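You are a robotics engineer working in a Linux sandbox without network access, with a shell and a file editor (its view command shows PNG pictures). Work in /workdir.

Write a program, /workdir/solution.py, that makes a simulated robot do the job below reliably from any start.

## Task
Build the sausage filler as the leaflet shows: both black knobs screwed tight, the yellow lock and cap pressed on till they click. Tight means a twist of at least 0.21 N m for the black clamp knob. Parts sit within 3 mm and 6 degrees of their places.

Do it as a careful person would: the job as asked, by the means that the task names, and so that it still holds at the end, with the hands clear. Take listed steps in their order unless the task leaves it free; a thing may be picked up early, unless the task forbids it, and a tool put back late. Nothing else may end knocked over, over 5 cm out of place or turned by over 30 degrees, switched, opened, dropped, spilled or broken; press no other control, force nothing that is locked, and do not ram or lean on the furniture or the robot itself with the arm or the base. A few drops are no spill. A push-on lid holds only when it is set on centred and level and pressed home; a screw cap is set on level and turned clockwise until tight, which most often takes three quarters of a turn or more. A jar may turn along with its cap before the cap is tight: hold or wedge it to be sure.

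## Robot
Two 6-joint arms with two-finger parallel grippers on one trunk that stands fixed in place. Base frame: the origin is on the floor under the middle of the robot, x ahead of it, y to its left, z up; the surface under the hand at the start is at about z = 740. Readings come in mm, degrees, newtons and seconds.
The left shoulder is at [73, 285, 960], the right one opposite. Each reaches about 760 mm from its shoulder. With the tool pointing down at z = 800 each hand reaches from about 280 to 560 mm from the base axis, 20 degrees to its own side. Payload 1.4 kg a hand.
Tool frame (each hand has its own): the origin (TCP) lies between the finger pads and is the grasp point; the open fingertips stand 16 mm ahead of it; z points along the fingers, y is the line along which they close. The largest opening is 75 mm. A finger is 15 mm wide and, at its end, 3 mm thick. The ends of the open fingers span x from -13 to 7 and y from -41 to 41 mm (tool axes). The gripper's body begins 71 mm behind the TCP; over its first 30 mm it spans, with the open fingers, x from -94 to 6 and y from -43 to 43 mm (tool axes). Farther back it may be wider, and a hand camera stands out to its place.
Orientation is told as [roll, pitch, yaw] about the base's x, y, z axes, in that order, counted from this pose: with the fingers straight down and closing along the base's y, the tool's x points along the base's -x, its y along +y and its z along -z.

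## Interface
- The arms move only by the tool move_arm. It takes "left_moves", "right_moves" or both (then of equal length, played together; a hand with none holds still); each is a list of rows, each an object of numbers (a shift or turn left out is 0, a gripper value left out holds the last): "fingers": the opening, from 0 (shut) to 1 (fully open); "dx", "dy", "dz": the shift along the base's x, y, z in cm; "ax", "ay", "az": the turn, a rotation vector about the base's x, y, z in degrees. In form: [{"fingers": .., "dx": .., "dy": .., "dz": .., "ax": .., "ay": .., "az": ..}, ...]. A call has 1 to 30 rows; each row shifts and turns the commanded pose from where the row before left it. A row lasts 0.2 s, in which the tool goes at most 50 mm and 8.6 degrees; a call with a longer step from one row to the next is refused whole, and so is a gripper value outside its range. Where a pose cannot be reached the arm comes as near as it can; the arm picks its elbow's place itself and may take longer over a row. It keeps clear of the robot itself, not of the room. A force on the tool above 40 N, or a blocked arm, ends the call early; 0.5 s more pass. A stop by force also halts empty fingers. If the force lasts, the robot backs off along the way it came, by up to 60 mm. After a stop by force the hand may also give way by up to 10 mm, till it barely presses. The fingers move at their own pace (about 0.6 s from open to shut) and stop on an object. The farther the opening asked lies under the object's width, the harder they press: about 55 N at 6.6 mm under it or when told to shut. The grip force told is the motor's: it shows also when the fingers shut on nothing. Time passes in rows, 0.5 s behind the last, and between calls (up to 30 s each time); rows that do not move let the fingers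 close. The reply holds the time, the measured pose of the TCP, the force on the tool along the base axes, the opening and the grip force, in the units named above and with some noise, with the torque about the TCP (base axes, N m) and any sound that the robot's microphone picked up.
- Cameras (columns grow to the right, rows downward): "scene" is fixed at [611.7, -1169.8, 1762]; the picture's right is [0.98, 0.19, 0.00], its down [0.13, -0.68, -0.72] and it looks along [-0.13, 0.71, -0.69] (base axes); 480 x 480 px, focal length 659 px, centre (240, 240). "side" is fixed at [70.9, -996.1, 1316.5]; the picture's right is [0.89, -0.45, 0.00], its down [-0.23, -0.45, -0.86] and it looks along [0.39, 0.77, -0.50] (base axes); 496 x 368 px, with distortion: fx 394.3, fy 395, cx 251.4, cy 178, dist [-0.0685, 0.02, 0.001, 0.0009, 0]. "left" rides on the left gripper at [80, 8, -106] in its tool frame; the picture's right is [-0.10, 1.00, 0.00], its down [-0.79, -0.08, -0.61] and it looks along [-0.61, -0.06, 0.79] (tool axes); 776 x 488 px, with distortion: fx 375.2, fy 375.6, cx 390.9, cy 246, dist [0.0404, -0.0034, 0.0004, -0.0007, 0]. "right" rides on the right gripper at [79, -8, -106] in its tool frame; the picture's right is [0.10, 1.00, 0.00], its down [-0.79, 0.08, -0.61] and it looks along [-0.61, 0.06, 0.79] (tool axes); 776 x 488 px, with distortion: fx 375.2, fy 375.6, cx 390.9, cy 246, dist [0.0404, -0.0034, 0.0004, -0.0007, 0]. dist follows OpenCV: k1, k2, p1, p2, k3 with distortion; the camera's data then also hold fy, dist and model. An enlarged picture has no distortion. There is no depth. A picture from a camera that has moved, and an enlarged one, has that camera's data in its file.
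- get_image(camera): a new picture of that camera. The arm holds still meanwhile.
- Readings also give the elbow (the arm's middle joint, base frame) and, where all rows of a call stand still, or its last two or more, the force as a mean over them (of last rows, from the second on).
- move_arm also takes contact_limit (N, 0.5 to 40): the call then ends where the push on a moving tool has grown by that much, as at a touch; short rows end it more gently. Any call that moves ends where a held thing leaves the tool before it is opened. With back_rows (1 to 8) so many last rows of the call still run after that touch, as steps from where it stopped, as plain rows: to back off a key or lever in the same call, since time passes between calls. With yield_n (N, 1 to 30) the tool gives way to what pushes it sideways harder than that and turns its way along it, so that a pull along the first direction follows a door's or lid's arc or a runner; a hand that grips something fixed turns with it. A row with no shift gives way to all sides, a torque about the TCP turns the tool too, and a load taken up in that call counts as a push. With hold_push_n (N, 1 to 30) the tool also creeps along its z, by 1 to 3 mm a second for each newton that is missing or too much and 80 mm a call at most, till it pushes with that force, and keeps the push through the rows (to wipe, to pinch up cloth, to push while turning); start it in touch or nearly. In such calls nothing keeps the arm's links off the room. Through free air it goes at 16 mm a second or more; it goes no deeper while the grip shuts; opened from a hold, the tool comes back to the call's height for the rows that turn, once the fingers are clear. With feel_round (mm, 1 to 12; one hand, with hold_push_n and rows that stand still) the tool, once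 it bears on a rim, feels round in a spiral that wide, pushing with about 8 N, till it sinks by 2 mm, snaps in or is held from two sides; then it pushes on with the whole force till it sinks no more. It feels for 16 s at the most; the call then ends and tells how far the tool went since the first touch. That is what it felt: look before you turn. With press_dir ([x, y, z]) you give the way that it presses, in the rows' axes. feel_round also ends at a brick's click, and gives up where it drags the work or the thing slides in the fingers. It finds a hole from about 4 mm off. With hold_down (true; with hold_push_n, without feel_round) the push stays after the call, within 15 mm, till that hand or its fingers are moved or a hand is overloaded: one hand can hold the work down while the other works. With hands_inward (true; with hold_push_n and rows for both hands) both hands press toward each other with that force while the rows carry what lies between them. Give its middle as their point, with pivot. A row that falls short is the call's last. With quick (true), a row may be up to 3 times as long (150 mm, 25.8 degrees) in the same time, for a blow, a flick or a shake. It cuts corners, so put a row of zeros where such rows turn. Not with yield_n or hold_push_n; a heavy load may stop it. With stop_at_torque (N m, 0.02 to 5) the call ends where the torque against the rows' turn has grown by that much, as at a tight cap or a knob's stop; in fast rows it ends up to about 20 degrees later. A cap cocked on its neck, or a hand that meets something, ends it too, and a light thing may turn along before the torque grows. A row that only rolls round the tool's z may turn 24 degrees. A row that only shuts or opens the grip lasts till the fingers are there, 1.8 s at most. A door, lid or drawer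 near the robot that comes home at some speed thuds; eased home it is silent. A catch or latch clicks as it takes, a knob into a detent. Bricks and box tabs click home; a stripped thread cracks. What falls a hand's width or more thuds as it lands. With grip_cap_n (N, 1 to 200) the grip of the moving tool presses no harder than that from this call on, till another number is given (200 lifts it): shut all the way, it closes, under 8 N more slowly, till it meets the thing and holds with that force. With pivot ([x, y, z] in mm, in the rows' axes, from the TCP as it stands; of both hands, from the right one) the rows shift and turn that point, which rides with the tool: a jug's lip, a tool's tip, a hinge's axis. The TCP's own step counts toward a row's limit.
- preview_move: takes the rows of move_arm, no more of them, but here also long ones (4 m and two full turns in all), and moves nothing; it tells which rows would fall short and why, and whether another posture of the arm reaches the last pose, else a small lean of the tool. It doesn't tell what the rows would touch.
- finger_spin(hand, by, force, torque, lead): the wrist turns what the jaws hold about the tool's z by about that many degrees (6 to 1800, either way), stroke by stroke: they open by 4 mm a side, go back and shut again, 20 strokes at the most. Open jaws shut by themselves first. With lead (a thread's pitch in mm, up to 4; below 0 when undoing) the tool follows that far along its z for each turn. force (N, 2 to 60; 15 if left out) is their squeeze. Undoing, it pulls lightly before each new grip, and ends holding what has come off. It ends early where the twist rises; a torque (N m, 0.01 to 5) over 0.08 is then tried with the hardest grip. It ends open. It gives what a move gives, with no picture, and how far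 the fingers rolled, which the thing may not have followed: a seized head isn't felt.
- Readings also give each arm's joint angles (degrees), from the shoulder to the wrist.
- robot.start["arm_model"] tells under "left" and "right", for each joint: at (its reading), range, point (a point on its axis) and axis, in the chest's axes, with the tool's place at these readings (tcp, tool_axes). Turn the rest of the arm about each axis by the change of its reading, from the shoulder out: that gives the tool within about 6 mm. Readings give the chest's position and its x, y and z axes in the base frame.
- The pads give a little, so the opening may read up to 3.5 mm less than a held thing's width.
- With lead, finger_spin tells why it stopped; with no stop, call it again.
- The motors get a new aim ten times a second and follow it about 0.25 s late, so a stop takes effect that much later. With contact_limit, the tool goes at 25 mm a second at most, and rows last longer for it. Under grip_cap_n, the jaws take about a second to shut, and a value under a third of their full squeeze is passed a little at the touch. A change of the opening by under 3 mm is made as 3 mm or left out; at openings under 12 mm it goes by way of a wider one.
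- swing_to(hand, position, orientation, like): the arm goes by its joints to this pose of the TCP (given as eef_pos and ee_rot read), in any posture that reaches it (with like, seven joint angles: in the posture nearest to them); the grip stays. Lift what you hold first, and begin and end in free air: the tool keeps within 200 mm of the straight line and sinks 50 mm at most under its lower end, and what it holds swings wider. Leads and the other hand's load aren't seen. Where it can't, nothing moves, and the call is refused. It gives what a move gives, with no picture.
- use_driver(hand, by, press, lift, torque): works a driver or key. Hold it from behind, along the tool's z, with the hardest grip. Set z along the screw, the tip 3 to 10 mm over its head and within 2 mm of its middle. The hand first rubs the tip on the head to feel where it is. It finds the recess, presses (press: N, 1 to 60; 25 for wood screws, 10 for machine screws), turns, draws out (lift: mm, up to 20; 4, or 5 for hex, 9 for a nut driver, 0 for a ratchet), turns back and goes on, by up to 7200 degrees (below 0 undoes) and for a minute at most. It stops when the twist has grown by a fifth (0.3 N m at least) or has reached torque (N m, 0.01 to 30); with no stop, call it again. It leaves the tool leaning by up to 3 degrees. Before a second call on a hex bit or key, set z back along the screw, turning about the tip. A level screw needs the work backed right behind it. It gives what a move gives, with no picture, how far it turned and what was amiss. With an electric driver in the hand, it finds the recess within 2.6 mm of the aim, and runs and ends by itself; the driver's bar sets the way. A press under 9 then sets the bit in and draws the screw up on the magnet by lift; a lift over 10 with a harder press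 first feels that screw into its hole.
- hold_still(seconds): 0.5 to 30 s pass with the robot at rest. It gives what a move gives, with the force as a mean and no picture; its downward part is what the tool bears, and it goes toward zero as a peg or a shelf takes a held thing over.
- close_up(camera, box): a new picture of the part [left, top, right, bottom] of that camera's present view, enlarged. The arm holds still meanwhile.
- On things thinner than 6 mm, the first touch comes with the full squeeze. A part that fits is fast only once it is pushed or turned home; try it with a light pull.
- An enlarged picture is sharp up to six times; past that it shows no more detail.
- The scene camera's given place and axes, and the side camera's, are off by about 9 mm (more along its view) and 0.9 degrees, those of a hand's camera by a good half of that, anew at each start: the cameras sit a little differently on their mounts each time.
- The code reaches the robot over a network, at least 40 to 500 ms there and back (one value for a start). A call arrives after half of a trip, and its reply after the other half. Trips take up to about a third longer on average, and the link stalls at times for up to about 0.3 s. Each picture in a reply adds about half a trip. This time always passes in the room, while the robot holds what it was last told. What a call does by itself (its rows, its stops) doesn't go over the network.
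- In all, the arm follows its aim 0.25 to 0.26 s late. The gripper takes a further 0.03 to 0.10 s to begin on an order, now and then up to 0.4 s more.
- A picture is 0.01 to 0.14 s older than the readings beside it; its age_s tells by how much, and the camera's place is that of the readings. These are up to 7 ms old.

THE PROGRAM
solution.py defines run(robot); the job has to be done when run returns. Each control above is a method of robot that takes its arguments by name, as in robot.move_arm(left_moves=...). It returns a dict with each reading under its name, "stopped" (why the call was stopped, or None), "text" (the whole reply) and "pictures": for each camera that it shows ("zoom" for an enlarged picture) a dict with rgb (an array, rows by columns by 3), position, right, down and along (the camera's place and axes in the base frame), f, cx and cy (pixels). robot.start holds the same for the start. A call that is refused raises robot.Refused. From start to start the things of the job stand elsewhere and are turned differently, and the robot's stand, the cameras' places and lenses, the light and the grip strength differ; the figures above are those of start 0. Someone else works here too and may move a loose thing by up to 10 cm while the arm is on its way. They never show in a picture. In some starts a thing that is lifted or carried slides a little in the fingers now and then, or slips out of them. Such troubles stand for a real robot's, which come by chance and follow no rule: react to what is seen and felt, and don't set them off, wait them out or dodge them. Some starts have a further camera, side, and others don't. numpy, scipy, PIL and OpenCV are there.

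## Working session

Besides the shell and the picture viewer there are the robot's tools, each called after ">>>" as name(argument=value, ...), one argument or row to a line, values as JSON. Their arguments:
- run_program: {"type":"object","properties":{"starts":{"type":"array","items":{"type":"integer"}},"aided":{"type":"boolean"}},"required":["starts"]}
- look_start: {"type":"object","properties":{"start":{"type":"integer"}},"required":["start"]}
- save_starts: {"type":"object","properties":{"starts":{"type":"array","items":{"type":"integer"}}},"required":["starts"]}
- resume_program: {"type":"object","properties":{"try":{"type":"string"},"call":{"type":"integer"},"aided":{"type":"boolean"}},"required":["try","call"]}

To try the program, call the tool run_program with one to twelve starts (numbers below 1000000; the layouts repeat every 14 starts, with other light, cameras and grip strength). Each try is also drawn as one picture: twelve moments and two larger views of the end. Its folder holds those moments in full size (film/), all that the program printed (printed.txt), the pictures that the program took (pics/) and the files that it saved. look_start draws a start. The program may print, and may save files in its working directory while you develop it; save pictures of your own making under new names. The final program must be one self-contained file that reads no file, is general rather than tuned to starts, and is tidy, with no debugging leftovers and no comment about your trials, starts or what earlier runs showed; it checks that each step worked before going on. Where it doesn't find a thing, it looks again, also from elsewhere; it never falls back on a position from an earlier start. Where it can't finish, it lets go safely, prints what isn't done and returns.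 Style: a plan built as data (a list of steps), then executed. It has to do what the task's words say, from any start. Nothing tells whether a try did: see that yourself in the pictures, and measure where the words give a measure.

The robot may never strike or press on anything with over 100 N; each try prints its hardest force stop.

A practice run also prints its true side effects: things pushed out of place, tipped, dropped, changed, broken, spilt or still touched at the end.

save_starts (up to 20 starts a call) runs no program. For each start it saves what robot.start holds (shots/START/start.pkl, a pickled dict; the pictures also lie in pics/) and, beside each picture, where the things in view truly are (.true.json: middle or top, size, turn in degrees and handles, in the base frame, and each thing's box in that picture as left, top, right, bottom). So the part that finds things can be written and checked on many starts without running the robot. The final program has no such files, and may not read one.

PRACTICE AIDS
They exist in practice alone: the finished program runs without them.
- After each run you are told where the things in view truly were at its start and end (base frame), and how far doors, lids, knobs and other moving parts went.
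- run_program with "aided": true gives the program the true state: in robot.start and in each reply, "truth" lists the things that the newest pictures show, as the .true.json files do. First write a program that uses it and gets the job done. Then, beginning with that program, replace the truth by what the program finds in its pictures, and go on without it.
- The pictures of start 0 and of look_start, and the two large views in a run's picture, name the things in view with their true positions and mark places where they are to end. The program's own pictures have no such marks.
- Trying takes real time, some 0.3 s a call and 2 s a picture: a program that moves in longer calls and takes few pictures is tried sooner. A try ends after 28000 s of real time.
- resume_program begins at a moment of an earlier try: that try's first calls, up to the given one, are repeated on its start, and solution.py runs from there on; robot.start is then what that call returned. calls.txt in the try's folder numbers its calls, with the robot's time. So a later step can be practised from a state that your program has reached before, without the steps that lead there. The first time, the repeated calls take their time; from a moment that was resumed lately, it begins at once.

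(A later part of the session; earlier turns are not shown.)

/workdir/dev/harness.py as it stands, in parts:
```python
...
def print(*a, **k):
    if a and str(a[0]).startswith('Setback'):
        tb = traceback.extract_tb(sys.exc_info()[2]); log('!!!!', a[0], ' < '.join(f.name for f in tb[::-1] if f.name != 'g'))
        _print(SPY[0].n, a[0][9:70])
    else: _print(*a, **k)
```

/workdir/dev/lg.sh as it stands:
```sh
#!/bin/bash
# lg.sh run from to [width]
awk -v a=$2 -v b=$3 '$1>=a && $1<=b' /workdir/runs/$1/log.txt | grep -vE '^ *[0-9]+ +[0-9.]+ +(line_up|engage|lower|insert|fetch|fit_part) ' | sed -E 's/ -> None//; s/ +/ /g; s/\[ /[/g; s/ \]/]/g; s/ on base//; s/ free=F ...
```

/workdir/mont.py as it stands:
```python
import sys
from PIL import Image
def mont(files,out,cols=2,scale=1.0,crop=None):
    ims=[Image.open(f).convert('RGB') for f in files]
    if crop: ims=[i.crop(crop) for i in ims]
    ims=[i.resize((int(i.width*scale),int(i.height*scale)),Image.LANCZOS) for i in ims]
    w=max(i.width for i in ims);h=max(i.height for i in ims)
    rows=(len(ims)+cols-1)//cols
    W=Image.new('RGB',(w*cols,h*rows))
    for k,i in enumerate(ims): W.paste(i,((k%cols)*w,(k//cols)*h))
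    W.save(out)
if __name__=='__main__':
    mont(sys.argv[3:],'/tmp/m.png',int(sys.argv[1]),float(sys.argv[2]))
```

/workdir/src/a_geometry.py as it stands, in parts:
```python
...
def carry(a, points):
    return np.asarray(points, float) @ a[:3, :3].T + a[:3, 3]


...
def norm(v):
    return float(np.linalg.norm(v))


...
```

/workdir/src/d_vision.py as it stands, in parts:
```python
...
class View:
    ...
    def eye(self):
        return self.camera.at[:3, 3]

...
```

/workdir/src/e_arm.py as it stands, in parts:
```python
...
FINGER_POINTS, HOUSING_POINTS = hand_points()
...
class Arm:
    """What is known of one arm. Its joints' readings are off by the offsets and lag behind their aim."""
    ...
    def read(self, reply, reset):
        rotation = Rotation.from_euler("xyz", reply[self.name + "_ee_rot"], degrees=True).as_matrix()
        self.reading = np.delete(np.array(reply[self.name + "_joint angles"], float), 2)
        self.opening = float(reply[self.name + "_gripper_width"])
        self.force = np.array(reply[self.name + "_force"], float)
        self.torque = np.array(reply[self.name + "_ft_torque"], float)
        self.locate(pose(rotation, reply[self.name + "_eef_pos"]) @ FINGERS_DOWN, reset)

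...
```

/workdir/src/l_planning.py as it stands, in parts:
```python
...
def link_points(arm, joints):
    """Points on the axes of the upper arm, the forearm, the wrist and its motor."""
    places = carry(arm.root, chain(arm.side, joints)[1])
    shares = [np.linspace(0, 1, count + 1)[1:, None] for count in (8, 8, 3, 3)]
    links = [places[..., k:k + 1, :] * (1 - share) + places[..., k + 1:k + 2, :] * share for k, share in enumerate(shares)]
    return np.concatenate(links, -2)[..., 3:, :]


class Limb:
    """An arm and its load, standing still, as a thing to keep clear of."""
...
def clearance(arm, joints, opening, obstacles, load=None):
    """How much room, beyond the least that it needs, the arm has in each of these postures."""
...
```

```bash
cd /workdir && sed -n 1,300p src/l_planning.py
```

```text
# ---------------------------------------------------------------- keeping clear

LINK_RADIUS = 44.0
HAND_MARGINS = np.r_[np.tile(np.interp(FINGER_POINTS[:, 2], (-60, -5), (6, 1)), 2), np.full(len(HOUSING_POINTS), 7.0)]
TABLE_MARGINS = np.r_[np.tile(np.interp(FINGER_POINTS[:, 2], (-50, 0), (4, -2.5)), 2), np.zeros(len(HOUSING_POINTS))]


def link_points(arm, joints):
    """Points on the axes of the upper arm, the forearm, the wrist and its motor."""
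    places = carry(arm.root, chain(arm.side, joints)[1])
    shares = [np.linspace(0, 1, count + 1)[1:, None] for count in (8, 8, 3, 3)]
    links = [places[..., k:k + 1, :] * (1 - share) + places[..., k + 1:k + 2, :] * share for k, share in enumerate(shares)]
    return np.concatenate(links, -2)[..., 3:, :]


class Limb:
    """An arm and its load, standing still, as a thing to keep clear of."""

    def __init__(self, arm, rise=0.0):
        self.links = link_points(arm, arm.joints) + rise * UP
        bodies = [Body(HOUSING, arm.tool), *arm.hand()[:2], *filter(None, [arm.held])]
        self.bodies = [Body(body.shape, shift(z=rise) @ body.at) for body in bodies]

    def gaps(self, points):
        gaps = np.min([body.gaps(points) for body in self.bodies], 0)
        near = ((points > self.links.min(0) - 120) & (points < self.links.max(0) + 120)).all(1)
        away = np.linalg.norm(points[near, None] - self.links, axis=2).min(1) - LINK_RADIUS
        gaps[near] = np.minimum(gaps[near], away)
        return gaps - 10


def clearance(arm, joints, opening, obstacles, load=None):
    """How much room, beyond the least that it needs, the arm has in each of these postures."""
    joints = np.atleast_2d(joints)
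    own = hand_skin(opening) if load is None else np.vstack([hand_skin(opening), load])
    tools, links = arm.tools(joints), link_points(arm, joints)
    points = np.concatenate([own @ tools[:, :3, :3].transpose(0, 2, 1) + tools[:, None, :3, 3], links], 1)
    rest = np.r_[np.zeros(len(own) - len(HAND_MARGINS)), np.full(links.shape[1], LINK_RADIUS + 5)]
    gaps = np.min([thing.gaps(points.reshape(-1, 3)) for thing in (Body(STAND, np.eye(4)), *obstacles)], 0)
    return np.minimum(gaps.reshape(len(joints), -1) - np.r_[HAND_MARGINS, rest],
                      points[..., 2] - TABLE - np.r_[TABLE_MARGINS, rest]).min(1)


def strain(arm, joints):
    """How awkward postures are for fine work; without end where they cannot be taken."""
    room, joints = headroom(joints), np.nan_to_num(joints)
    tools, places = chain(arm.side, joints)
    radius = np.linalg.norm((tools[..., :3, 3] - arm.shoulder)[..., :2], axis=-1)
    cost = (5 / np.maximum(room, 1) + ((joints[..., 4] - 90) / 45) ** 2 + (joints[..., 5] / 110) ** 2
            + (radius / 520) ** 4 + (210 / np.maximum(radius, 1)) ** 4)
    clear = STAND.distance(places[..., 2:, :]).min(-1) > LINK_RADIUS + 12
    return np.where((room > 2.5) & clear, cost, np.inf)


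def straight(arm, start, goal, step=6.0):
    """The joints along a straight line between two poses of the tool."""
    move = between(start, goal)
    count = int(max(norm(move[:3]) / step, norm(move[3:]) / 3)) + 2
    return arm.solve(np.array([nudged(start, share * move) for share in np.linspace(0, 1, count)]))


def route(arm, goal, obstacles, margin=16.0):
    """Postures through which the arm gets to the goal with room to spare; None if there is no way."""
    load = None if arm.held is None else carry(arm.grip, arm.held.shape.skin[:350])
    ends = np.array([arm.joints, goal])
    end_tools, end_room = arm.tools(ends), clearance(arm, ends, arm.opening, obstacles, load)

    def passable(a, b):
        joints = np.linspace(a, b, int(np.abs(b - a).max() / 1.5) + 2)
        for some in (joints[::6], joints):
            away = np.linalg.norm(arm.tools(some)[:, None, :3, 3] - end_tools[:, :3, 3], axis=2)
            need = np.minimum(margin, (end_room - 3 + 0.1 * away).min(1))
            if (clearance(arm, some, arm.opening, obstacles, load) < need).any():
                return False
        return True

    if passable(*ends):
        return list(ends)
    nodes = [*ends]
    for tool, joints in zip(end_tools, ends):
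        for rise, back, tilt in itertools.product((45, 100, 170, 240), (0, 70, 150), (0, 14)):
            own = turn("z", -arm.side * joints[0])[:3, :3]
            nodes.append(arm.solve(nudged(tool, np.r_[own @ (-back, 0, rise), own @ (0, -tilt, 0)])))
        nodes += [arm.solve(nudged(tool, step)) for step in CHANCE.normal((0, 0, 50, 0, 0, 0), (55, 55, 45, 10, 10, 15), (30, 6))]
    for _ in range(40):
        swing = -arm.side * CHANCE.uniform(ends[:, 0].min() - 12, ends[:, 0].max() + 12)
        nodes.append(arm.posture(swing, *CHANCE.uniform((230, 0, 0, 880), (560, 45, 0, 1120))))
        nodes[-1][5] = CHANCE.uniform(*np.sort(ends[:, 5]))
    nodes = np.array(nodes[2:])[np.isfinite(strain(arm, np.array(nodes[2:])))]
    nodes = np.vstack([ends, nodes[clearance(arm, nodes, arm.opening, obstacles, load) > 0.6 * margin]])
    costs = np.linalg.norm((nodes[:, None] - nodes) * (1, 1, 0.8, 0.7, 0.7, 0.5), axis=2) + 15
    checked = {(0, 1)}
    costs[0, 1] = costs[1, 0] = np.inf
    for _ in range(250):
        before, way = dijkstra(costs, indices=1, return_predecessors=True)[1], [0]
        while before[way[-1]] >= 0:
            way.append(before[way[-1]])
        if len(way) == 1:
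            return None
        for a, b in zip(way, way[1:]):
            if (a, b) not in checked and not passable(nodes[a], nodes[b]):
                costs[a, b] = costs[b, a] = np.inf
                break
            checked.add((a, b))
        else:
            return list(nodes[way])
    return None


def watch_posts(watcher, arm, scene, spot, sink):
    """Postures, best first, from which the watcher's camera sees the arm's work at a spot and leaves it room."""
    choices = vantages(watcher, spot, (190, 560), (0, 65), 6000)
    rays = (watcher.tools(choices) @ watcher.mount)[:, :3, 3] - spot
    own, away = (arm.tool @ arm.mount)[:2, 3] - spot[:2], np.linalg.norm(rays, axis=1)
    alike = rays[:, :2] @ own / norm(own) / np.linalg.norm(rays[:, :2], axis=1)
    costs = away / 250 + alike ** 2 + ((rays[:, 2] / away - 0.55) / 0.3) ** 2 + 0.15 * strain(watcher, choices)
    limbs = [Limb(arm, rise) for rise in (-sink, 0, 30)]
    things = [scene.base, *scene.parts]
    marks = [arm.held.skin[:40]] if arm.held else []
    marks.append(np.vstack([thing.skin for thing in (scene.base, *scene.built)]))
    marks[-1] = marks[-1][np.argsort(np.linalg.norm(marks[-1] - spot, axis=1))[:400:10]]
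    posts = []
    for some in np.array_split(np.argsort(costs), len(costs) // 60 + 1):
        if len(posts) < 25 and len(some):
            for k in some[clearance(watcher, choices[some], 0, [*scene.obstacles(), *limbs]) > 22][:15]:
                hidden = [np.any([body.hides(spot + rays[k], points) for body in (*limbs[1].bodies, *things)], 0).mean()
                          for points in marks]
                posts.append((costs[k] + 3 * sum(hidden), k))
    return [choices[k] for _, k in sorted(posts)]


# ---------------------------------------------------------------- choosing how to hold a part

HOVER = 40.0


@dataclass
class Move:
    """How a part goes from one place to another: both poses are those on which the grip lies."""
    arm: Arm
    grip: Grip
    shape: Shape
    source: np.ndarray
    goal: np.ndarray
    cost: float


def freed(grip):
    """The fingers' gap that lets go of a part."""
    return min(grip.width + np.clip(grip.opening - grip.width, -12, 12), WIDEST)


def hold_costs(arm, holds, poses, rise):
    """The strain of each of the tool's poses on a part for each of the part's poses, there and lifted."""
    tools = poses[None] @ np.array(holds)[:, None]
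    return (strain(arm, arm.solve(tools)) + strain(arm, arm.solve(shift(z=rise) @ tools))) / 2


def has_room(arm, tool, opening, rise, obstacles):
    """Whether the hand can come straight down to this pose."""
    joints = arm.solve(np.array([shift(z=z) @ tool for z in spaced(0, rise, 14)]))
    return all(clearance(arm, some, opening, obstacles).min() > 0 for some in (joints[:1], joints[1:]))


def hemmed_in(tool, opening, obstacles):
    """Whether the hand could not rise from this pose straight up into free air."""
    points = (carry(tool, hand_skin(opening)[::3]) + np.outer(range(60, 241, 30), UP)[:, None]).reshape(-1, 3)
    return min(thing.gaps(points).min() for thing in obstacles) < 8


def can_take(arm, grip, part, source, obstacles):
    """Whether the hand has room to come down on a part and to shut, and the part to turn square in it."""
    tool, others = source @ grip.approach, [thing for thing in obstacles if thing is not part]
    if not has_room(arm, tool, grip.opening, HOVER, [part, *others]) or not has_room(arm, tool, grip.width, 1, others):
        return False
    turned = carry(tool @ inverse(grip.tool), part.shape.skin)
    return grip.skew is None or all(thing.gaps(turned).min() > min(4, thing.gaps(part.skin).min() - 1) for thing in others)


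def takers(arms, part, obstacles):
    """The arms and grips that can take a part among the obstacles, easiest first, each with its cost."""
    grips, sources = part.kind.grips, part.at @ part.kind.symmetry
    options = [(arm, grip, grip.cost + costs) for arm in arms
               for grip, costs in zip(grips, hold_costs(arm, [grip.approach for grip in grips], sources, HOVER))]
    for arm, grip, costs in sorted(options, key=lambda option: option[2].min()):
        for k in np.argsort(costs)[:np.isfinite(costs).sum()]:
            if can_take(arm, grip, part, sources[k], obstacles):
                yield arm, grip, costs[k]
                break


def plan_move(arms, part, goal, rise, obstacles, later, rough=False, effort=400):
    """The easiest way for one arm to take a part among the obstacles and to set it down among the later ones."""
    kind = part.kind
    grips = [grip for grip in kind.grips if rough or not grip.rough]
    sources, goals = part.at @ kind.symmetry, goal @ kind.symmetry
    options = []
    for arm in arms:
        taking = hold_costs(arm, [grip.approach for grip in grips], sources, HOVER)
        setting = 1.5 * hold_costs(arm, [grip.tool for grip in grips], goals, rise)
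        options += [(grip.cost + a.min() + b.min(), arm, grip, a, b) for grip, a, b in zip(grips, taking, setting)]
    best, checks = None, itertools.count()

    def easiest(poses, costs, fits):
        return next(((poses[k], costs[k]) for k in np.argsort(costs)[:np.isfinite(costs).sum()]
                     if next(checks) < effort and fits(poses[k])), (None, np.inf))

    for least, arm, grip, taking, setting in sorted(options, key=lambda option: option[0]):
        if least >= (best.cost if best else np.inf):
            break
        source, first = easiest(sources, taking, lambda at: can_take(arm, grip, part, at, obstacles))
        if source is not None:
            first += 2 * hemmed_in(source @ grip.approach, grip.opening, obstacles)
            target, second = easiest(goals, setting, lambda at: all(
                has_room(arm, at @ grip.tool, gap, height, later) for gap, height in ((freed(grip), rise), (grip.width, 1))))
            if grip.cost + first + second < (best.cost if best else np.inf):
                best = Move(arm, grip, part.shape, source, target, grip.cost + first + second)
    return best


def in_the_way(move, rise, parts):
    """Those of the parts that leave no room for a move, and the cells of the table that it needs."""
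    arm, grip, taken = move.arm, move.grip, Body(move.shape, move.source)
    needed = [footprint(Body(shape, tool), 30) for tool in (move.source @ grip.approach, move.goal @ grip.tool)
              for shape in (HOUSING, BLADE)]
    return [part for part in parts if not can_take(arm, grip, taken, move.source, [part])
            or not has_room(arm, move.goal @ grip.tool, freed(grip), rise, [part])], np.any(needed, 0)


@dataclass
class Stage:
    """The filler as it stands before a step, the pose at which the step's part is let go, and the room over it."""
    filler: list
    seat: np.ndarray
    rise: float


def staged(step, base):
    before = itertools.takewhile(lambda other: other is not step, PLAN)
    built = [Body(other.kind.shape, base @ other.seat) for other in before if other.action == "fit_part"]
    return Stage([Body(BASE, base), *built], base @ shift(z=step.release) @ step.seat, step.entries[0] + 14)


def last_fitting(kind):
    return [step for step in PLAN if step.action == "fit_part" and step.kind is kind][-1]


class Padded:
    """A body with a margin round it."""

    def __init__(self, body, margin):
        self.body, self.margin = body, margin

    def gaps(self, points):
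        return self.body.gaps(points) - self.margin


def crowded(arms, scene, parts, base, margin):
    """Those of the parts that no hand could take when their turn comes, with the filler being built there."""
    fixed, found = scene.obstacles(scene.base, *scene.parts), []
    for part in parts:
        filler = [Padded(body, margin) for body in staged(last_fitting(part.kind), base).filler]
        if not any(takers(arms, part, [*fixed, *filler])) and any(takers(arms, part, fixed)):
            found.append(part)
    return found


def parking_places(scene, part, taken, count=900):
    """Poses at which a part would lie free on the table, outside the cells that are taken."""
    for body in scene.bodies(part):
        taken = taken | footprint(body, 8 + 0.15 * (body.skin[:, 2].max() - TABLE))
    room = np.minimum(scene.room, distance_map(~taken))
    outline = carry(part.kind.lying, part.shape.skin[:80])
    spots = GROUND[(room > 30) & (GROUND[..., 0] > 240) & (GROUND[..., 0] < 660) & (np.abs(GROUND[..., 1]) < 600)]
    places = [shift(*spot) @ turn("z", CHANCE.uniform(0, 360)) for spot in CHANCE.permutation(spots)[:count]]
    places = [(on_map(room, carry(place, outline)).min(), place @ part.kind.lying) for place in places]
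    return [(25 / free, place) for free, place in places if free > 18]


def plan_parking(arms, scene, part, taken, obstacles, stage):
    """A way to lay a part on a free spot from where it can be brought to its seat, or at least be taken again."""
    kind, later = part.kind, scene.obstacles(part)
    then = [*scene.obstacles(part, scene.base, *scene.built), *stage.filler]
    holds = {arm: [] for arm in arms}
    for arm, grip, cost in itertools.islice(takers(arms, part, obstacles), 24):
        holds[arm].append((grip.tool, cost))
    fine = [grip for grip in kind.grips if not grip.rough and grip.skew is None]
    seating = {arm: np.minimum(hold_costs(arm, [grip.tool for grip in fine], stage.seat @ kind.symmetry, stage.rise).min(1), 20)
               + [grip.cost for grip in fine] for arm in arms}
    choices = []
    for cost, place in parking_places(scene, part, taken)[:250 * any(holds.values())]:
        poses = place @ kind.symmetry[::len(kind.symmetry) // 8 + 1]
        there = min((hold_costs(arm, tools, poses, HOVER).min(1) + costs).min()
                    for arm in arms if holds[arm] for tools, costs in [zip(*holds[arm])])
        if np.isfinite(there):
            onward = min((hold_costs(arm, [grip.tool for grip in fine], poses, HOVER).min(1) + seating[arm]).min() for arm in arms)
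            choices.append((cost + there + onward + norm((place - part.at)[:3, 3]) / 400, Part(kind, place)))
    choices = [parked for cost, parked in sorted(choices, key=lambda choice: choice[0])[:12] if np.isfinite(cost)]
```

```bash
cd /workdir && cat dev/off.py | head -60; grep -A20 -E "^173 move_arm" runs/040_start5/replies.txt | grep -E "joint angles|out of reach" | cut -c1-200; grep -B1 -A3 "would meet" runs/040_start5/log.txt | cut -c1-200
```

```text
# offline helpers
import glob, json, pickle, os, sys, time
for f in sorted(glob.glob('/workdir/src/[a-y]_*.py')): exec(compile(open(f).read(),f,'exec'))
np.set_printoptions(precision=2, suppress=True, linewidth=170)
from PIL import Image
def loadpic(stem):
    p=json.load(open(stem+'.json')); p['rgb']=np.array(Image.open(stem+'.png').convert('RGB')); return p
def overlay(view,bodies,others=(),scale=1,rot=True,gain=1.0,box=None):
    im=cv2.resize(np.clip((np.exp(view.tone)-25)*float(gain),0,255).astype(np.uint8),None,fx=scale,fy=scale,interpolation=cv2.INTER_CUBIC)
    for b in bodies:
        t=Trace(view,b,(*bodies,*others))
        if len(t.contours)==0: continue
        for u,v in (t.project()[1]+0.5)*scale-0.5: cv2.circle(im,(int(u*16),int(v*16)),16,(0,255,0),-1,cv2.LINE_AA,4)
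    if box is not None: im=im[int(box[1]*scale):int(box[3]*scale),int(box[0]*scale):int(box[2]*scale)]
    return im[::-1,::-1] if rot else im
def sheet(ims,cols=2,out='/tmp/m.png',scale=1):
    w=max(i.shape[1] for i in ims);h=max(i.shape[0] for i in ims)
    W=Image.new('RGB',(w*cols,h*((len(ims)+cols-1)//cols)))
    for k,i in enumerate(ims): W.paste(Image.fromarray(np.ascontiguousarray(i)),((k%cols)*w,(k//cols)*h))
    if scale!=1: W=W.resize((int(W.width*scale),int(W.height*scale)),Image.LANCZOS)
    W.save(out)
def dimfit(make,d,keys,pairs,free,reaches=(2,1,0.6,0.4),others=()):
    """pairs: list of (view, body); all bodies get shape make(d); free: bodies with slack"""
    from scipy.optimize import least_squares
    for reach in reaches:
        sh=make(d); tr=[]
        for v,b in pairs:
            b.shape=sh; t=Trace(v,b,(b,*others)); t.eye=carry(inverse(b.at),v.eye); allc=sh.contours(t.eye)
            t.mask=v.sees(carry(b.at,allc[:,:3]),(b,*others))
            if t.mask.sum()<4: continue
            t.search(reach); _,miss,_,w=t.misfit(0.5*reach); _,px,_,n=t.project()
            t.n=n; t.e=px+n*(miss*t.scale)[:,None]; t.w=np.sqrt(w); tr.append(t)
        a0=[b.at for b in free]; x0=np.array([d[k] for k in keys],float); nf=6*len(free)
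        sl=np.concatenate([b.slack for b in free])
        def res(x):
            for i,b in enumerate(free): b.at=nudged(a0[i],x[6*i:6*i+6])
            dd=dict(d); dd.update(zip(keys,x[nf:])); s=make(dd); r=[0.3*x[:nf]/sl,0.05*(x[nf:]-x0)]
            for t in tr:
                c=s.contours(t.eye)
                if len(c)!=len(t.mask): r.append(np.zeros(len(t.w))); continue
                c=c[t.mask]
                r.append(t.w*((t.view.project(carry(t.body.at,c[:,:3]))[0]-t.e)*t.n).sum(1))
            return np.concatenate(r)
        s=least_squares(res,np.r_[np.zeros(nf),x0],loss='soft_l1',f_scale=0.7,diff_step=None,max_nfev=8); r=res(s.x)
        d.update(zip(keys,s.x[nf:].tolist()))
    for v,b in pairs: b.shape=make(d)
    print({k:round(d[k],2) for k in keys},'rms px %.2f'%np.sqrt(np.mean(r**2)))

def load_run(path):
    D=pickle.load(open(path+'/log.pkl','rb')); arms={}
    for l in D['log']:
        if l['h'] not in arms:
            a=arms[l['h']]=Arm.__new__(Arm); a.name=l['h']; a.side=1 if l['h']=='left' else -1; a.offsets=np.zeros(6); a.root=np.eye(4); a.mount=a.seen_mount=l['mount']; a.opening=l['opening']; a.held=None
    return D,arms
def mkview(arms,l):
    a=arms[l['h']]; a.sensed=l['sensed']; a.opening=l['opening']; return a.view(l['pic'])

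def load_cal(st):
    D,arms=load_run(f'runs/012_start{st}'); c,B=pickle.load(open('dev/cal012.pkl','rb'))[st]
    for h,a in arms.items(): a.offsets,a.mount,a.root=c[h]
left_joint angles: [38.7, 54.8, 0.0, 85.3, 66.8, 136.7, -58.6]
right_joint angles: [58.1, 7.1, 0.0, 75.2, 70.1, 94.5, 26.2]
right hand out of reach, approached as far as the arm can: row 19 (row 19: the arm would meet the other arm; short by 11.0 mm and 1.0 degrees)
 172  402.4    sight_held left 8 -> True sup 0.99/67 open 39.0 err [-0.8  1.9  1.9] tilt 0.6
 173  409.6      ! move_arm {} right hand out of reach, approached as far as the arm can: row 19 (row 19: the arm would meet the other arm; short by 11.0 mm and 1.0 degrees)
 173  409.6     drive right [59.5  7.9 74.3 69.1 95.1 24.3] -> True q [58.  8. 75. 69. 95. 23.] F [-2. -5. -4.]
 173  409.6    watch left [  0.  -59.   66.6] 21 -> None right
 173  409.6   insert left fit_part yellow lock [  0.  -59.   59.6]
```

```bash
cd /workdir && export OMP_NUM_THREADS=1 OPENBLAS_NUM_THREADS=1 && cat > dev/t_meet.py <<'EOF'
exec(open('/workdir/dev/off.py').read())
def mk(name,q):
    a=Arm.__new__(Arm); a.name=name; a.side=1 if name=='left' else -1; a.offsets=np.zeros(6); a.root=np.eye(4); a.sensed=np.array(q,float); a.opening=20; a.held=None; return a
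for ql,qr in (([66.6,24.2,73.8,52.2,113.1,77.9],[11.6,33.8,92.6,50.4,89.4,83.9]),([38.7,54.8,85.3,66.8,136.7,-58.6],[58.1,7.1,75.2,70.1,94.5,26.2])):
    L,R=mk('left',ql),mk('right',qr)
    print('clear',clearance(L,L.joints,0,[Limb(R)]),clearance(R,R.joints,0,[Limb(L)]))
    pl,pr=link_points(L,L.joints),link_points(R,R.joints)
    d=np.linalg.norm(pl[:,None]-pr,axis=2); i,j=np.unravel_index(d.argmin(),d.shape); print('links',d.min(),i,j)
    hl,hr=carry(L.tool,HOUSING_POINTS),carry(R.tool,HOUSING_POINTS)
    for n,a,b,P in (('Lhand-Rlink',hl,pr,HOUSING_POINTS),('Rhand-Llink',hr,pl,HOUSING_POINTS),('hand-hand',hl,hr,HOUSING_POINTS)):
        d=np.linalg.norm(a[:,None]-b,axis=2); i,j=np.unravel_index(d.argmin(),d.shape); print(n,d.min().round(),P[i],j if 'link' in n else P[j])
EOF
python3 dev/t_meet.py; sed -n 300,520p src/l_planning.py
```

```text
clear [31.] [30.55]
links 134.86201856887877 18 5
Lhand-Rlink 106.0 [-57.38 -49.   -66.  ] 8
Rhand-Llink 212.0 [  -4.  -40. -225.] 18
hand-hand 111.0 [-99. -49. -66.] [  -4.  -40. -225.]
clear [16.83] [31.]
links 212.82487697623077 4 18
Lhand-Rlink 308.0 [  -4.  -40. -225.] 15
Rhand-Llink 114.0 [-71.25  49.   -66.  ] 4
hand-hand 204.0 [  -4.  -40. -225.] [-29.62 -49.   -66.  ]
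    choices = [parked for cost, parked in sorted(choices, key=lambda choice: choice[0])[:12] if np.isfinite(cost)]
    tests = [lambda parked: plan_move(arms, parked, stage.seat, stage.rise, then, then, effort=120),
             lambda parked: any(takers(arms, parked, then))]
    moves = (test(parked) and plan_move(arms, part, parked.at, HOVER, obstacles, later, True)
             for test in tests for parked in choices)
    return next(filter(None, moves), None)


# ---------------------------------------------------------------- choosing how to press and to turn

def press_poses(top, tilts=(8, 14, 20, 27, 35)):
    """The poses at which the shut fingertips stand on a point."""
    return np.array([pinch(top, heading, tilt, 0.3) for heading in range(0, 360, 10) for tilt in tilts])


def press_costs(arm, tools):
    """The strain of pressing down from these poses; it grows with the load on the soft wrist."""
    joints = arm.solve(tools)
    bend = np.linalg.norm(arm.give(np.nan_to_num(joints), -UP, (0, 0, 16))[..., 3:], axis=-1)
    return strain(arm, joints) + strain(arm, arm.solve(shift(z=15) @ tools)) / 2 + (bend / 0.2) ** 2


def plan_press(arms, part, obstacles):
    """The arm and the tool's pose for pressing a part home."""
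    tools = press_poses(carry(part.at, (0, 0, part.shape.high[2])))
    options = [(cost, arm, tool) for arm in arms for cost, tool in zip(press_costs(arm, tools), tools) if np.isfinite(cost)]
    for _, arm, tool in sorted(options, key=lambda option: option[0]):
        if has_room(arm, tool, 0, 15, obstacles):
            return arm, tool
    raise Setback(f"no hand can press on the {part.kind.name}")


def plan_strokes(arms, seat, obstacles):
    """The arm and the tool's poses, 5 degrees apart, for its best clockwise stroke on a knob."""
    best = (8, None, None)
    for arm, grip in itertools.product(arms, [grip for grip in KNOB.grips if not grip.rough]):
        outward = shift(*seat[:3, 3]) @ turn("z", bearing(seat[:3, 3] - arm.shoulder))
        tools = np.array([outward @ turn("z", angle) @ grip.tool for angle in range(100, -101, -5)])
        joints = arm.solve(tools)
        fine = (headroom(joints) > 5) & np.isfinite(strain(arm, joints))
        if fine.any():
            fine[fine] = clearance(arm, joints[fine], grip.opening, obstacles) > 1
        for first, last in np.flatnonzero(np.diff(np.r_[0, fine, 0])).reshape(-1, 2):
            best = max(best, (last - first - 4 * grip.cost, arm, tools[first:last]), key=lambda option: option[0])
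    if best[1] is None:
        raise Setback("no hand can turn the knob")
    return best[1:]


# ---------------------------------------------------------------- choosing where the base goes

PLATE = np.vstack([np.c_[spaced(-95, 95, 12), np.full(17, y)] for y in (-70, -5, 60)]
                  + [np.c_[np.full(12, x), spaced(-70, 60, 12)] for x in (-95, 95)])
SWAY = 95.0


def placed(states, points):
    """Points of the base on the table for states (x, y, yaw) of the base."""
    return np.asarray(points, float) @ turns(2, states[..., 2])[..., :2, :2].swapaxes(-1, -2) + states[..., None, :2]


def state_pose(states):
    poses = np.zeros(states.shape[:-1] + (4, 4))
    poses[..., :3, :3], poses[..., :2, 3], poses[..., 2:, 3] = turns(2, states[..., 2]), states[..., :2], (TABLE, 1)
    return poses


def drawn(states, rods, pulls, steps=12):
    """The states that the base passes when one of its rods is drawn straight across the table."""
    passed = []
    for _ in range(steps):
        lever = rods[:, None] * ROD_X * turns(2, states[:, 2])[:, :2, 0]
        across = lever[:, ::-1] * (-1, 1)
        spin = (across * pulls).sum(1) / steps / (SWAY ** 2 + ROD_X ** 2)
        states = states + np.c_[pulls / steps - spin[:, None] * across, np.degrees(spin)]
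        passed.append(states)
    return np.array(passed)


@dataclass
class Need:
    """Ways to do an awkward step: the tool's poses on the base, low and lifted, the fingers' gaps and the costs."""
    tools: np.ndarray
    gaps: np.ndarray
    costs: np.ndarray
    filler: list


def bench_needs():
    needs = []
    for step in PLAN:
        if step.action == "press":
            stage, top = staged(last_fitting(step.kind), np.eye(4)), carry(step.seat, (0, 0, step.kind.shape.high[2] + 2))
            ways = [(tool, 0, 15, 0) for tool in press_poses(top, (14,))]
        elif step.kind in (NOZZLE, LOCK, BRIDGE):
            stage = staged(step, np.eye(4))
            ways = [(stage.seat @ spin @ grip.tool, freed(grip), stage.rise, grip.cost)
                    for grip in step.kind.grips for spin in step.kind.symmetry if not grip.rough and grip.skew is None]
        else:
            continue
        ways = [([tool, shift(z=rise) @ tool], gap, cost) for tool, gap, rise, cost in ways
                if all((body.distance(carry(tool, hand_skin(gap))) > HAND_MARGINS).all() for body in stage.filler)]
        needs.append(Need(*map(np.array, zip(*ways[::len(ways) // 20 + 1])), stage.filler))
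    return needs


def unmet(arms, needs, base, obstacles, margin):
    """How many of the needs find no hand that has room for them with the base at this pose."""
    def met(need):
        things = [*(Padded(thing, margin) for thing in (Body(STAND, np.eye(4)), *obstacles)),
                  *(Body(body.shape, base @ body.at) for body in need.filler)]
        return any(np.isfinite(strain(arm, joints)).all() and clearance(arm, joints, gap, things).min() > 0
                   for arm in arms for joints, gap in zip(arm.solve(base @ need.tools), need.gaps))

    return sum(not met(need) for need in needs)


def bench_costs(arms, needs, states):
    """How awkward the work is with the base in these states."""
    cells, back = np.unique(np.round(states / (8, 8, 4)) * (8, 8, 4), axis=0, return_inverse=True)
    costs = np.full((len(needs), len(cells)), 20.0)
    for arm, (cost, need) in itertools.product(arms, zip(costs, needs)):
        near = np.flatnonzero(np.linalg.norm(cells[:, :2] - arm.shoulder[:2], axis=1) < 540)
        for some in np.array_split(near, len(near) // 200 + 1):
            joints = arm.solve(state_pose(cells[some])[:, None, None] @ need.tools)
            awkward = strain(arm, joints) + np.maximum(9 - headroom(joints), 0)
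            cost[some] = np.minimum(cost[some], (awkward.mean(2) + need.costs).min(1))
    return costs.sum(0)[back.ravel()] + (np.maximum(340 - states[:, 0], 0) / 20) ** 2


def carrying_costs(arms, parts):
    """Gives a function that tells, for a pose of the base, how awkward it is to bring the parts to their seats."""
    grips = {part: [grip for grip in part.kind.grips if not grip.rough] for part in parts}
    taking = {(arm, part): hold_costs(arm, [grip.approach for grip in grips[part]], part.at @ part.kind.symmetry, HOVER).min(1)
              + [grip.cost for grip in grips[part]] for arm in arms for part in parts}

    def cost(part, base):
        stage, holds = staged(last_fitting(part.kind), base), [grip.tool for grip in grips[part]]
        seats = stage.seat @ part.kind.symmetry[::len(part.kind.symmetry) // 12 + 1]
        direct = min((taking[arm, part] + 1.5 * hold_costs(arm, holds, seats, stage.rise).min(1)).min() for arm in arms)
        return min(direct, 7 + part.shape.reach / 8)

    return lambda base: sum(cost(part, base) for part in parts) / 2


@dataclass
class Draw:
    """One pull on a rod: the poses that the base passes, where it is to end up, and the parts and cells in its way."""
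    rod: int
    poses: np.ndarray
    goal: np.ndarray
    in_the_way: list
    swept: np.ndarray


def plan_draws(arms, scene, needs, count=2400):
    """The first pulls of the best ways to draw the base to a better place in one or two pulls, best first."""
    start, fixed = np.r_[scene.base.at[:2, 3], bearing(scene.base.at[:, 0])], scene.obstacles(scene.base, *scene.parts)
    rooms = [scene.room, *(distance_map(~footprint(part, 0)) for part in scene.loose)]
    spare = [min(14, on_map(room, placed(start, PLATE)).min() - 2) for room in rooms]
    stuck = crowded(arms, scene, scene.loose, scene.base.at, 0)
    hard = np.array([True, *(part in stuck for part in scene.loose)])

    carrying = carrying_costs(arms, scene.loose)

    def flaws(base, margin):
        return 20 * (unmet(arms, needs, base, fixed, margin) + len(crowded(arms, scene, stuck, base, margin)))

    def rate(ways):
        states, costs, stages = np.tile(start, (len(ways), 1)), np.zeros(len(ways)), []
        for rods, pulls in zip(ways[:, :, 0].T, ways[:, :, 1:].swapaxes(0, 1)):
            hitch, length = states[:, :2] + rods[:, None] * ROD_X * turns(2, states[:, 2])[:, :2, 0], np.hypot(*pulls.T)
            radii = np.linalg.norm(np.array([hitch, hitch + pulls]) - [[[arm.shoulder[:2]]] for arm in arms], axis=3)
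            fine = (np.abs(radii - 500) < 180).all(1).any(0) & (np.abs(length - 150) < 130) & ((hitch + pulls)[:, 0] > 300)
            costs += np.where(length > 0, np.where(fine, 3 + length / 200, np.inf), 0)
            stages.append(drawn(states, rods, pulls))
            states = stages[-1][-1]
        passed = np.vstack(stages)
        plates = placed(passed[1::2], PLATE)
        touched = np.array([on_map(room, plates).min((0, 2)) < least for room, least in zip(rooms, spare)])
        fine = np.isfinite(costs) & ~touched[hard].any(0)
        costs[fine] += bench_costs(arms, needs, states[fine]) + touched[:, fine].sum(0)
        order = np.flatnonzero(fine)[np.argsort(costs[fine])]
        firsts = np.unique(np.c_[ways[order, 0, 0], np.round(states[order] / (25, 25, 12))], axis=0, return_index=True)[1]
        return order[np.sort(firsts)], costs, passed, touched[1:]

    ways = np.dstack([CHANCE.choice((-1, 1), (count, 2)), CHANCE.normal((-50, 0), 80, (count, 2, 2))])
    ways[::2, 1, 1:] = 0
    for spread in (30, 15, 8):
        best = ways[rate(ways)[0][:120]]
        ways = np.vstack([best, *(best + CHANCE.normal(0, (0, spread, spread), best.shape) * (best != 0) for _ in range(12))])
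    order, costs, passed, touched = rate(ways)
    idle = bench_costs(arms, needs, start[None])[0] + carrying(scene.base.at) + flaws(scene.base.at, 0)
    queue = sorted((costs[k] + carrying(state_pose(passed[-1, k])), False, k) for k in order[:70])
    while queue and queue[0][0] < idle:
        cost, checked, k = heapq.heappop(queue)
        goal = state_pose(passed[-1, k])
        if not checked:
            heapq.heappush(queue, (cost + flaws(goal, 10), True, k))
            continue
        swept = np.zeros(CELLS[::-1], np.uint8)
        for plate in (placed(start, PLATE), *placed(passed[:, k], PLATE)):
            cv2.fillConvexPoly(swept, cv2.convexHull(np.rint((plate - CORNER) / CELL).astype(np.int32)), 1)
        yield Draw(ways[k, 0, 0], state_pose(np.vstack([start, passed[2:12:3, k]])), goal,
                   list(itertools.compress(scene.loose, touched[:, k])), morph(swept, cv2.MORPH_DILATE, 15))


def plan_hitch(arms, draw, obstacles):
    """The arm and the tool's poses for a draw: before the rod, on it, at the pull's end, and clear again."""
    options = []
    rods = [carry(at, (draw.rod * ROD_X, 0, 0)) for at in draw.poses]
    for arm, skew, tilt, height in itertools.product(arms, range(-60, 61, 15), (56, 64), (85, 100, 115)):
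        tools = [hand_at(rod + height * UP, bearing(rod - arm.shoulder) + skew, tilt) @ shift(z=-7) for rod in rods]
        away = [shift(*-42 * tool[:2, 2] / norm(tool[:2, 2])) @ tool for tool in (tools[0], tools[-1])]
        tools = np.array([away[0], *tools, away[1]])
        options.append((strain(arm, arm.solve(tools)).mean() + (height - 85) / 40, arm, tools))
    for cost, arm, tools in sorted(options, key=lambda option: option[0]):
        checks = zip(arm.solve(tools), [draw.poses[0], *draw.poses, draw.poses[-1]])
        if np.isfinite(cost) and all(clearance(arm, joints, 30, [*obstacles, Body(BASE, at)])[0] > 0 for joints, at in checks):
            return arm, tools
    return None
```

```bash
cd /workdir && dev/lg.sh 040_start5 78 83 200; grep -E '!!!!|FAILED|####' runs/040_start10/log.txt | cut -c1-150; dev/lg.sh 040_start10 405 500 200 | grep -vE "sight_held|settle"
```

```text
 78 180.2 glide left [547 162.7 828.1] 7 force=[10.6 0.6 0] -> True miss [2.6 20.3 -1 1 -0 4.8] F [-13 -7 -2]
 79 183 glide left [567.5 163.8 828.1] 7 force=[11.6 0.6 0] -> True miss [-0 22.6 -4.6 2 0.7 4.9] F [-12 -8 -3]
 80 184.8 glide left [567.5 141.3 832.6] -> True miss [6 5.8 7.8 -0.9 -1 1.6] F [2 -4 0]
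 81 186.2 ! move_arm {} left hand out of reach, approached as far as the arm can: row 1 (row 1: the arm can't take that pose from this posture; short by 0 mm and 3 degrees)
 82 189.4 glide left [522.2 149.9 825.3] 8 -> True miss [-2.3 -1.7 0.2 -0.7 1.3 2.4] F [5 -3 -4]
  55  133.2 #### checkpoint before step 1 cpu 29
 135  373.3 #### checkpoint before step 2 cpu 51
 135  373.3 #### checkpoint before step 3 cpu 51
 198  532.9 #### checkpoint before step 4 cpu 66
 270  681.6 #### checkpoint before step 5 cpu 75
 283  726.3 #### checkpoint before step 6 cpu 77
 342  842.3 #### checkpoint before step 7 cpu 90
 376  913.9 #### checkpoint before step 8 cpu 96
 454 1073.7 #### checkpoint before step 9 cpu 107
 631 1400.6  !!!! Setback: the red bridge does not go in. engage < insert < fit_part < do
 635 1417.0  !!!! Setback: the right hand cannot reach there. glide < lay_down < back_out < do
 635 1417.0 #### FAILED fit part (red bridge)
 635 1417.0 #### checkpoint before step 9 cpu 131
 407 986 compare left piston [0 0 169.1] barrel -> True sup 0.75/473 0.70/359 0.83/168 true [1.7 -0.2 262] relerr [-2 0.8 1.8] base [4.4 0.1 -1.2 0.3] tilt 0.6/0 yaw 179.6/0
 413 1001.6 dip miss [-2 0.5 -7.3 0.7 1.4 -0.5] dq [0.08, 0.43, 0.13, -1.01, 0.61, 0.2] F [-6 4 -5]
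 414 1004.1 dip miss [-1.1 -0.1 -0.6 -0 0 -0] dq [-0.1, -0.36, -0.31, 0.17, -0.06, -0.09] F [1 -1 -7]
 421 1009.6 compare left piston [0 0 169.1] barrel -> True sup 0.74/474 0.72/359 0.83/168 true [2.6 -0.7 262] relerr [-2.2 0.6 1.4] base [3.4 -0.8 -0.9 0.1] tilt 0.1/0 yaw -179.9/1
 426 1023.6 dip miss [-0.7 1.6 -6.4 0.9 1 0.2] dq [0.04, 0.87, -0.09, -0.74, -0.19, 0.03] F [-5 5 -1]
 427 1026.1 dip miss [-1 -0.5 1 -0.1 -0.3 -0] dq [-0.17, -0.36, -0.2, 0.18, -0.17, -0.01] F [2 -1 -5]
 434 1032.4 compare left piston [0 0 169.1] barrel -> True sup 0.75/475 0.71/356 0.84/166 true [-0.9 1.3 261] relerr [-1.7 0.8 1.8] base [4 -0.2 -0.6 0.1] tilt 0.1/0 yaw 179.7/0
 440 1047.8 dip miss [-0.5 0.9 1 0.2 0 0.2] dq [-0.05, 1.12, 0.12, -0.46, -0.34, -0.03] F [-1 0 -0]
 440 1047.8 =engage -> [-0.9 0.7 59.1] offset [-1.7 1.4 103 0.9 0.5 -0.2]
 441 1051 glide left [383.2 -33 1017.9] 5 force=[0 0 0] -> True miss [-0.3 -0.5 -1.5 0 -0.2 -0.1] F [7 -4 -1]
 442 1053.8 glide left [383.4 -32.8 1005.4] 5 force=[0 0 0] -> True miss [0.2 -0.4 1.6 -0.1 -0.2 -0.3] F [0 1 2]
 443 1056.6 glide left [383.3 -32.6 989.8] 5 force=[0 0 0] -> True miss [0.5 0 0.3 -0.2 0.1 0.3] F [0 0 1]
 444 1059.3 glide left [383.5 -32.6 975.5] 5 force=[0 0 0] -> True miss [0.4 0.3 0.8 -0 -0.1 0.2] F [1 1 2]
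 445 1062.1 glide left [383.4 -33 960.8] 5 force=[0 0 0] -> True miss [-0.3 -0.4 1.1 0 -0.2 0.1] F [0 0 2]
 446 1064.9 glide left [383.7 -32.8 945.6] 5 force=[0 0 0] -> True miss [-0.1 -0.6 2.1 -0 -0.1 -0] F [1 0 2]
 447 1067.7 glide left [383.8 -32.6 929.5] 5 force=[0 0 0] -> True miss [0.3 -0.3 -0.4 0.1 -0.1 0.1] F [-0 2 3]
 447 1067.7 =lower -> True offset [-0.3 0.8 1 -0 0.1 -0.1]
 448 1069.5 glide left [383.4 -32.3 929.9] -> True miss [0.6 0.4 0.9 -0.1 -0 -0.1] F [-1 2 5]
 450 1073.7 let_go left  30 
 454 1073.7 compare left piston [0 -0 237.6] -> True sup 0.73/678 0.53/158 true [0.3 -0.5 148] relerr [2.4 -1.1 1.3] base [2.1 -1.2 1.5 -0.5] tilt 2.3/0 yaw 174.9/1
 454 1073.7 sits_well piston fit_part piston [0 0 59.1] -> True offset [-0.6 0.2 1 1.1 2.2 -5.2]
 454 1073.7 #### checkpoint before step 9 cpu 107
 454 1073.7 do fit_part red bridge
 454 1073.7 left_at_work fit_part red bridge
 454 1073.7 bring fit_part red bridge
 454 1073.7 uncover Kind(name='red bridge', shape=<<run_path>.Shape object at 0x
 454 1073.7 take red bridge Move(right tilt 34->34 cost 6.1)
 456 1085.8 drive left [-40 -5.1 97.4 81.7 90.5 -25] -> True q [-40 -5 97 81 91 -25] F [2 -1 -4]
 457 1093 drive right [-1.3 70.6 33.8 59 59.6 -59.3] -> True q [-2 71 33 58 60 -59] F [4 -0 1]
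 458 1093 sight right red bridge  16 -> True sup 0.92/152 err [3.1 1.7 1.2] est [107.9 -324.3 18] true [102.9 -327 21] tilt 0.0/0 yaw 87.9/-92.0
 459 1096.6 glide right [636.3 -256.9 788.7] -> True miss [3.8 1.1 7.3 0 -0.8 0] F [-1 -1 1]
 460 1096.6 sight right red bridge  5 -> True sup 0.55/345 err [2.8 0 0.4] est [106.8 -325.5 17.2] true [102.9 -327 21] tilt 0.0/0 yaw 87.8/-92.0
 460 1096.6 grasp right red bridge  40.00
 463 1104.5 glide right [635.9 -258.5 771.9] 6 -> True miss [-1.2 1.5 -1.5 -0.1 0.2 0.1] F [-1 0 2]
 468 1113.1 =take -> True opening 43.9
 469 1120 drive right [43.1 8.8 92.2 44.6 97.2 9] -> True q [43 9 92 45 97 9] F [4 4 0]
 472 1129.6 drive left [34.8 -11.7 93.4 59 75.4 -40.4] -> True q [35 -12 93 58 75 -41] F [2 -1 -0]
 472 1129.6 watch right [0 0 238.2] 83 left
 476 1129.6 compare right red bridge [0 0 238.2] -> True sup 0.50/513 0.83/570 true [-7.5 1.9 255] relerr [-1 -1.2 -0.7] base [3.3 2 1 -1.1] tilt 1.2/2 yaw 1.0/-180
 477 1136.3 glide right [381.4 -23.8 997.9] 4 -> True miss [0.3 2.9 0.2 0.4 -0.5 -0] F [-1 0 1]
 483 1140 compare right red bridge [0 0 238.2] piston -> True sup 0.64/396 0.93/575 0.24/84 true [-0.9 1.3 246] relerr [-0.8 -0.8 -0.8] base [4.5 1.1 1.2 -1.7] tilt 0.7/1 yaw 0.7/179
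 487 1153.1 dip miss [0.4 -0.4 -4.4 -0.6 0.7 -0.1] dq [0.07, 0.43, 0.36, -0.47, 0.0, 0.02] F [-4 -4 1]
 488 1155.7 dip miss [-0.2 0.3 -4.6 -0.5 0.5 0.1] dq [-0.08, -0.03, 0.04, -0.12, -0.05, 0.02] F [-2 -2 2]
 489 1158.5 dip miss [0.2 -1.2 2.6 0.2 -0.5 -0.2] dq [0.07, -0.37, -0.25, 0.19, -0.2, 0.02] F [4 3 -1]
 493 1158.5 compare right red bridge [0 0 238.2] piston -> True sup 0.67/357 0.93/575 0.28/80 true [7.4 -2.4 246] relerr [-1 -0.3 -0.5] base [5 1.4 0.9 -2.3] tilt 1.2/1 yaw 0.3/178
 496 1168.8 dip miss [1.1 0.1 -4.6 -0.7 0.5 -0.2] dq [-0.01, 0.35, 0.34, -0.24, -0.26, -0.07] F [-4 -3 1]
 497 1171.5 dip miss [-0.4 -0.4 2.2 0.2 -0.3 0] dq [-0.0, -0.53, -0.09, 0.03, -0.02, 0.04] F [4 4 -2]
```

```bash
cd /workdir && dev/lg.sh 040_start10 476 640 200 | grep -E "compare|engage|lower|!!" | cut -c1-175; ls runs/040_start10/ov | sed -n '/^048/p;/^049/p'; python3 mont.py 1 0.8 runs/040_start10/ov/0483_cmp.jpg
```

```text
 476 1129.6 compare right red bridge [0 0 238.2] -> True sup 0.50/513 0.83/570 true [-7.5 1.9 255] relerr [-1 -1.2 -0.7] base [3.3 2 1 -1.1] tilt 1.2/2 yaw 1.0/-180
 483 1140 compare right red bridge [0 0 238.2] piston -> True sup 0.64/396 0.93/575 0.24/84 true [-0.9 1.3 246] relerr [-0.8 -0.8 -0.8] base [4.5 1.1 1.2 -1.7] tilt 0.7/1 yaw 
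 493 1158.5 compare right red bridge [0 0 238.2] piston -> True sup 0.67/357 0.93/575 0.28/80 true [7.4 -2.4 246] relerr [-1 -0.3 -0.5] base [5 1.4 0.9 -2.3] tilt 1.2/1 yaw 0.
 501 1171.5 compare right red bridge [0 0 238.2] piston -> True sup 0.73/360 0.93/572 0.24/89 true [6.5 -1.9 247] relerr [-0 0 -0.3] base [4.7 1.3 0.3 -2.9] tilt 1.1/1 yaw 0.9
 509 1184.7 compare right red bridge [0 0 238.2] piston -> True sup 0.75/350 0.93/577 0.24/84 true [7.7 -3.8 246] relerr [-0.5 0.8 -0.3] base [4.6 0.8 0.3 -3.1] tilt 1.2/1 yaw
 521 1204.7 compare right red bridge [0 0 238.2] piston -> True sup 0.74/344 0.93/580 0.22/90 true [5.5 -3.6 246] relerr [0.2 0.5 -0.1] base [3.7 1.1 0.1 -3.2] tilt 0.7/1 yaw 
 530 1219.4 compare right red bridge [0 0 238.2] piston -> True sup 0.68/335 0.93/580 0.26/74 true [6 -2.8 245] relerr [-1.2 -0.6 -0.8] base [4.4 1.8 1.3 -3.2] tilt 0.8/0 yaw 
 539 1235.5 compare right red bridge [0 0 238.2] piston -> True sup 0.71/331 0.93/579 0.25/84 true [5.5 -3.6 248] relerr [-0.8 0.8 -0.9] base [4 1.9 0.3 -3.2] tilt 0.8/0 yaw 0
 551 1255.9 compare right red bridge [0 0 238.2] piston -> True sup 0.70/314 0.93/579 0.28/82 true [5.8 -5 246] relerr [-1.5 -0.4 -0.3] base [4 1.6 0.7 -3.2] tilt 0.8/1 yaw -0
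 564 1278.5 compare right red bridge [0 0 238.2] piston -> True sup 0.69/308 0.93/579 0.29/77 true [7.4 -2.4 246] relerr [-0.6 -0 -0.6] base [4.4 1.1 0.7 -3.3] tilt 1.0/1 yaw 
 575 1297.4 compare right red bridge [0 0 238.2] piston -> True sup 0.69/311 0.91/583 0.28/84 true [7.2 -4.7 247] relerr [-1.4 0.2 -0.2] base [4.6 0.8 0.7 -3.4] tilt 1.0/1 yaw
 587 1317.9 compare right red bridge [0 0 238.2] piston -> True sup 0.69/301 0.92/582 0.27/78 true [6.3 -4.1 247] relerr [-1.4 -1.1 -1.3] base [3.3 2.4 0.9 -3.2] tilt 0.7/0 ya
 599 1338.6 compare right red bridge [0 0 238.2] piston -> True sup 0.70/297 0.93/568 0.24/74 true [6.2 -0.5 246] relerr [-1.1 -0.4 -0.7] base [4 2.1 0.9 -3.3] tilt 2.5/2 yaw 
 611 1359.9 compare right red bridge [0 0 238.2] piston -> True sup 0.69/294 0.93/570 0.29/90 true [7.2 -4.7 247] relerr [-1.4 0 -0.9] base [3.8 1.8 0.9 -3.3] tilt 0.7/0 yaw -
 624 1382.3 compare right red bridge [0 0 238.2] piston -> True sup 0.71/292 0.91/570 0.28/86 true [6 -2.8 247] relerr [-1.6 -0.6 -0.7] base [3.1 2.8 0.7 -3.2] tilt 0.5/0 yaw 
 631 1400.6 !!!! Setback: the red bridge does not go in engage < insert < fit_part < do
 635 1417 !!!! Setback: the right hand cannot reach there glide < lay_down < back_out < do
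0481_held.jpg
0483_cmp.jpg
0491_held.jpg
0493_cmp.jpg
0499_held.jpg
```

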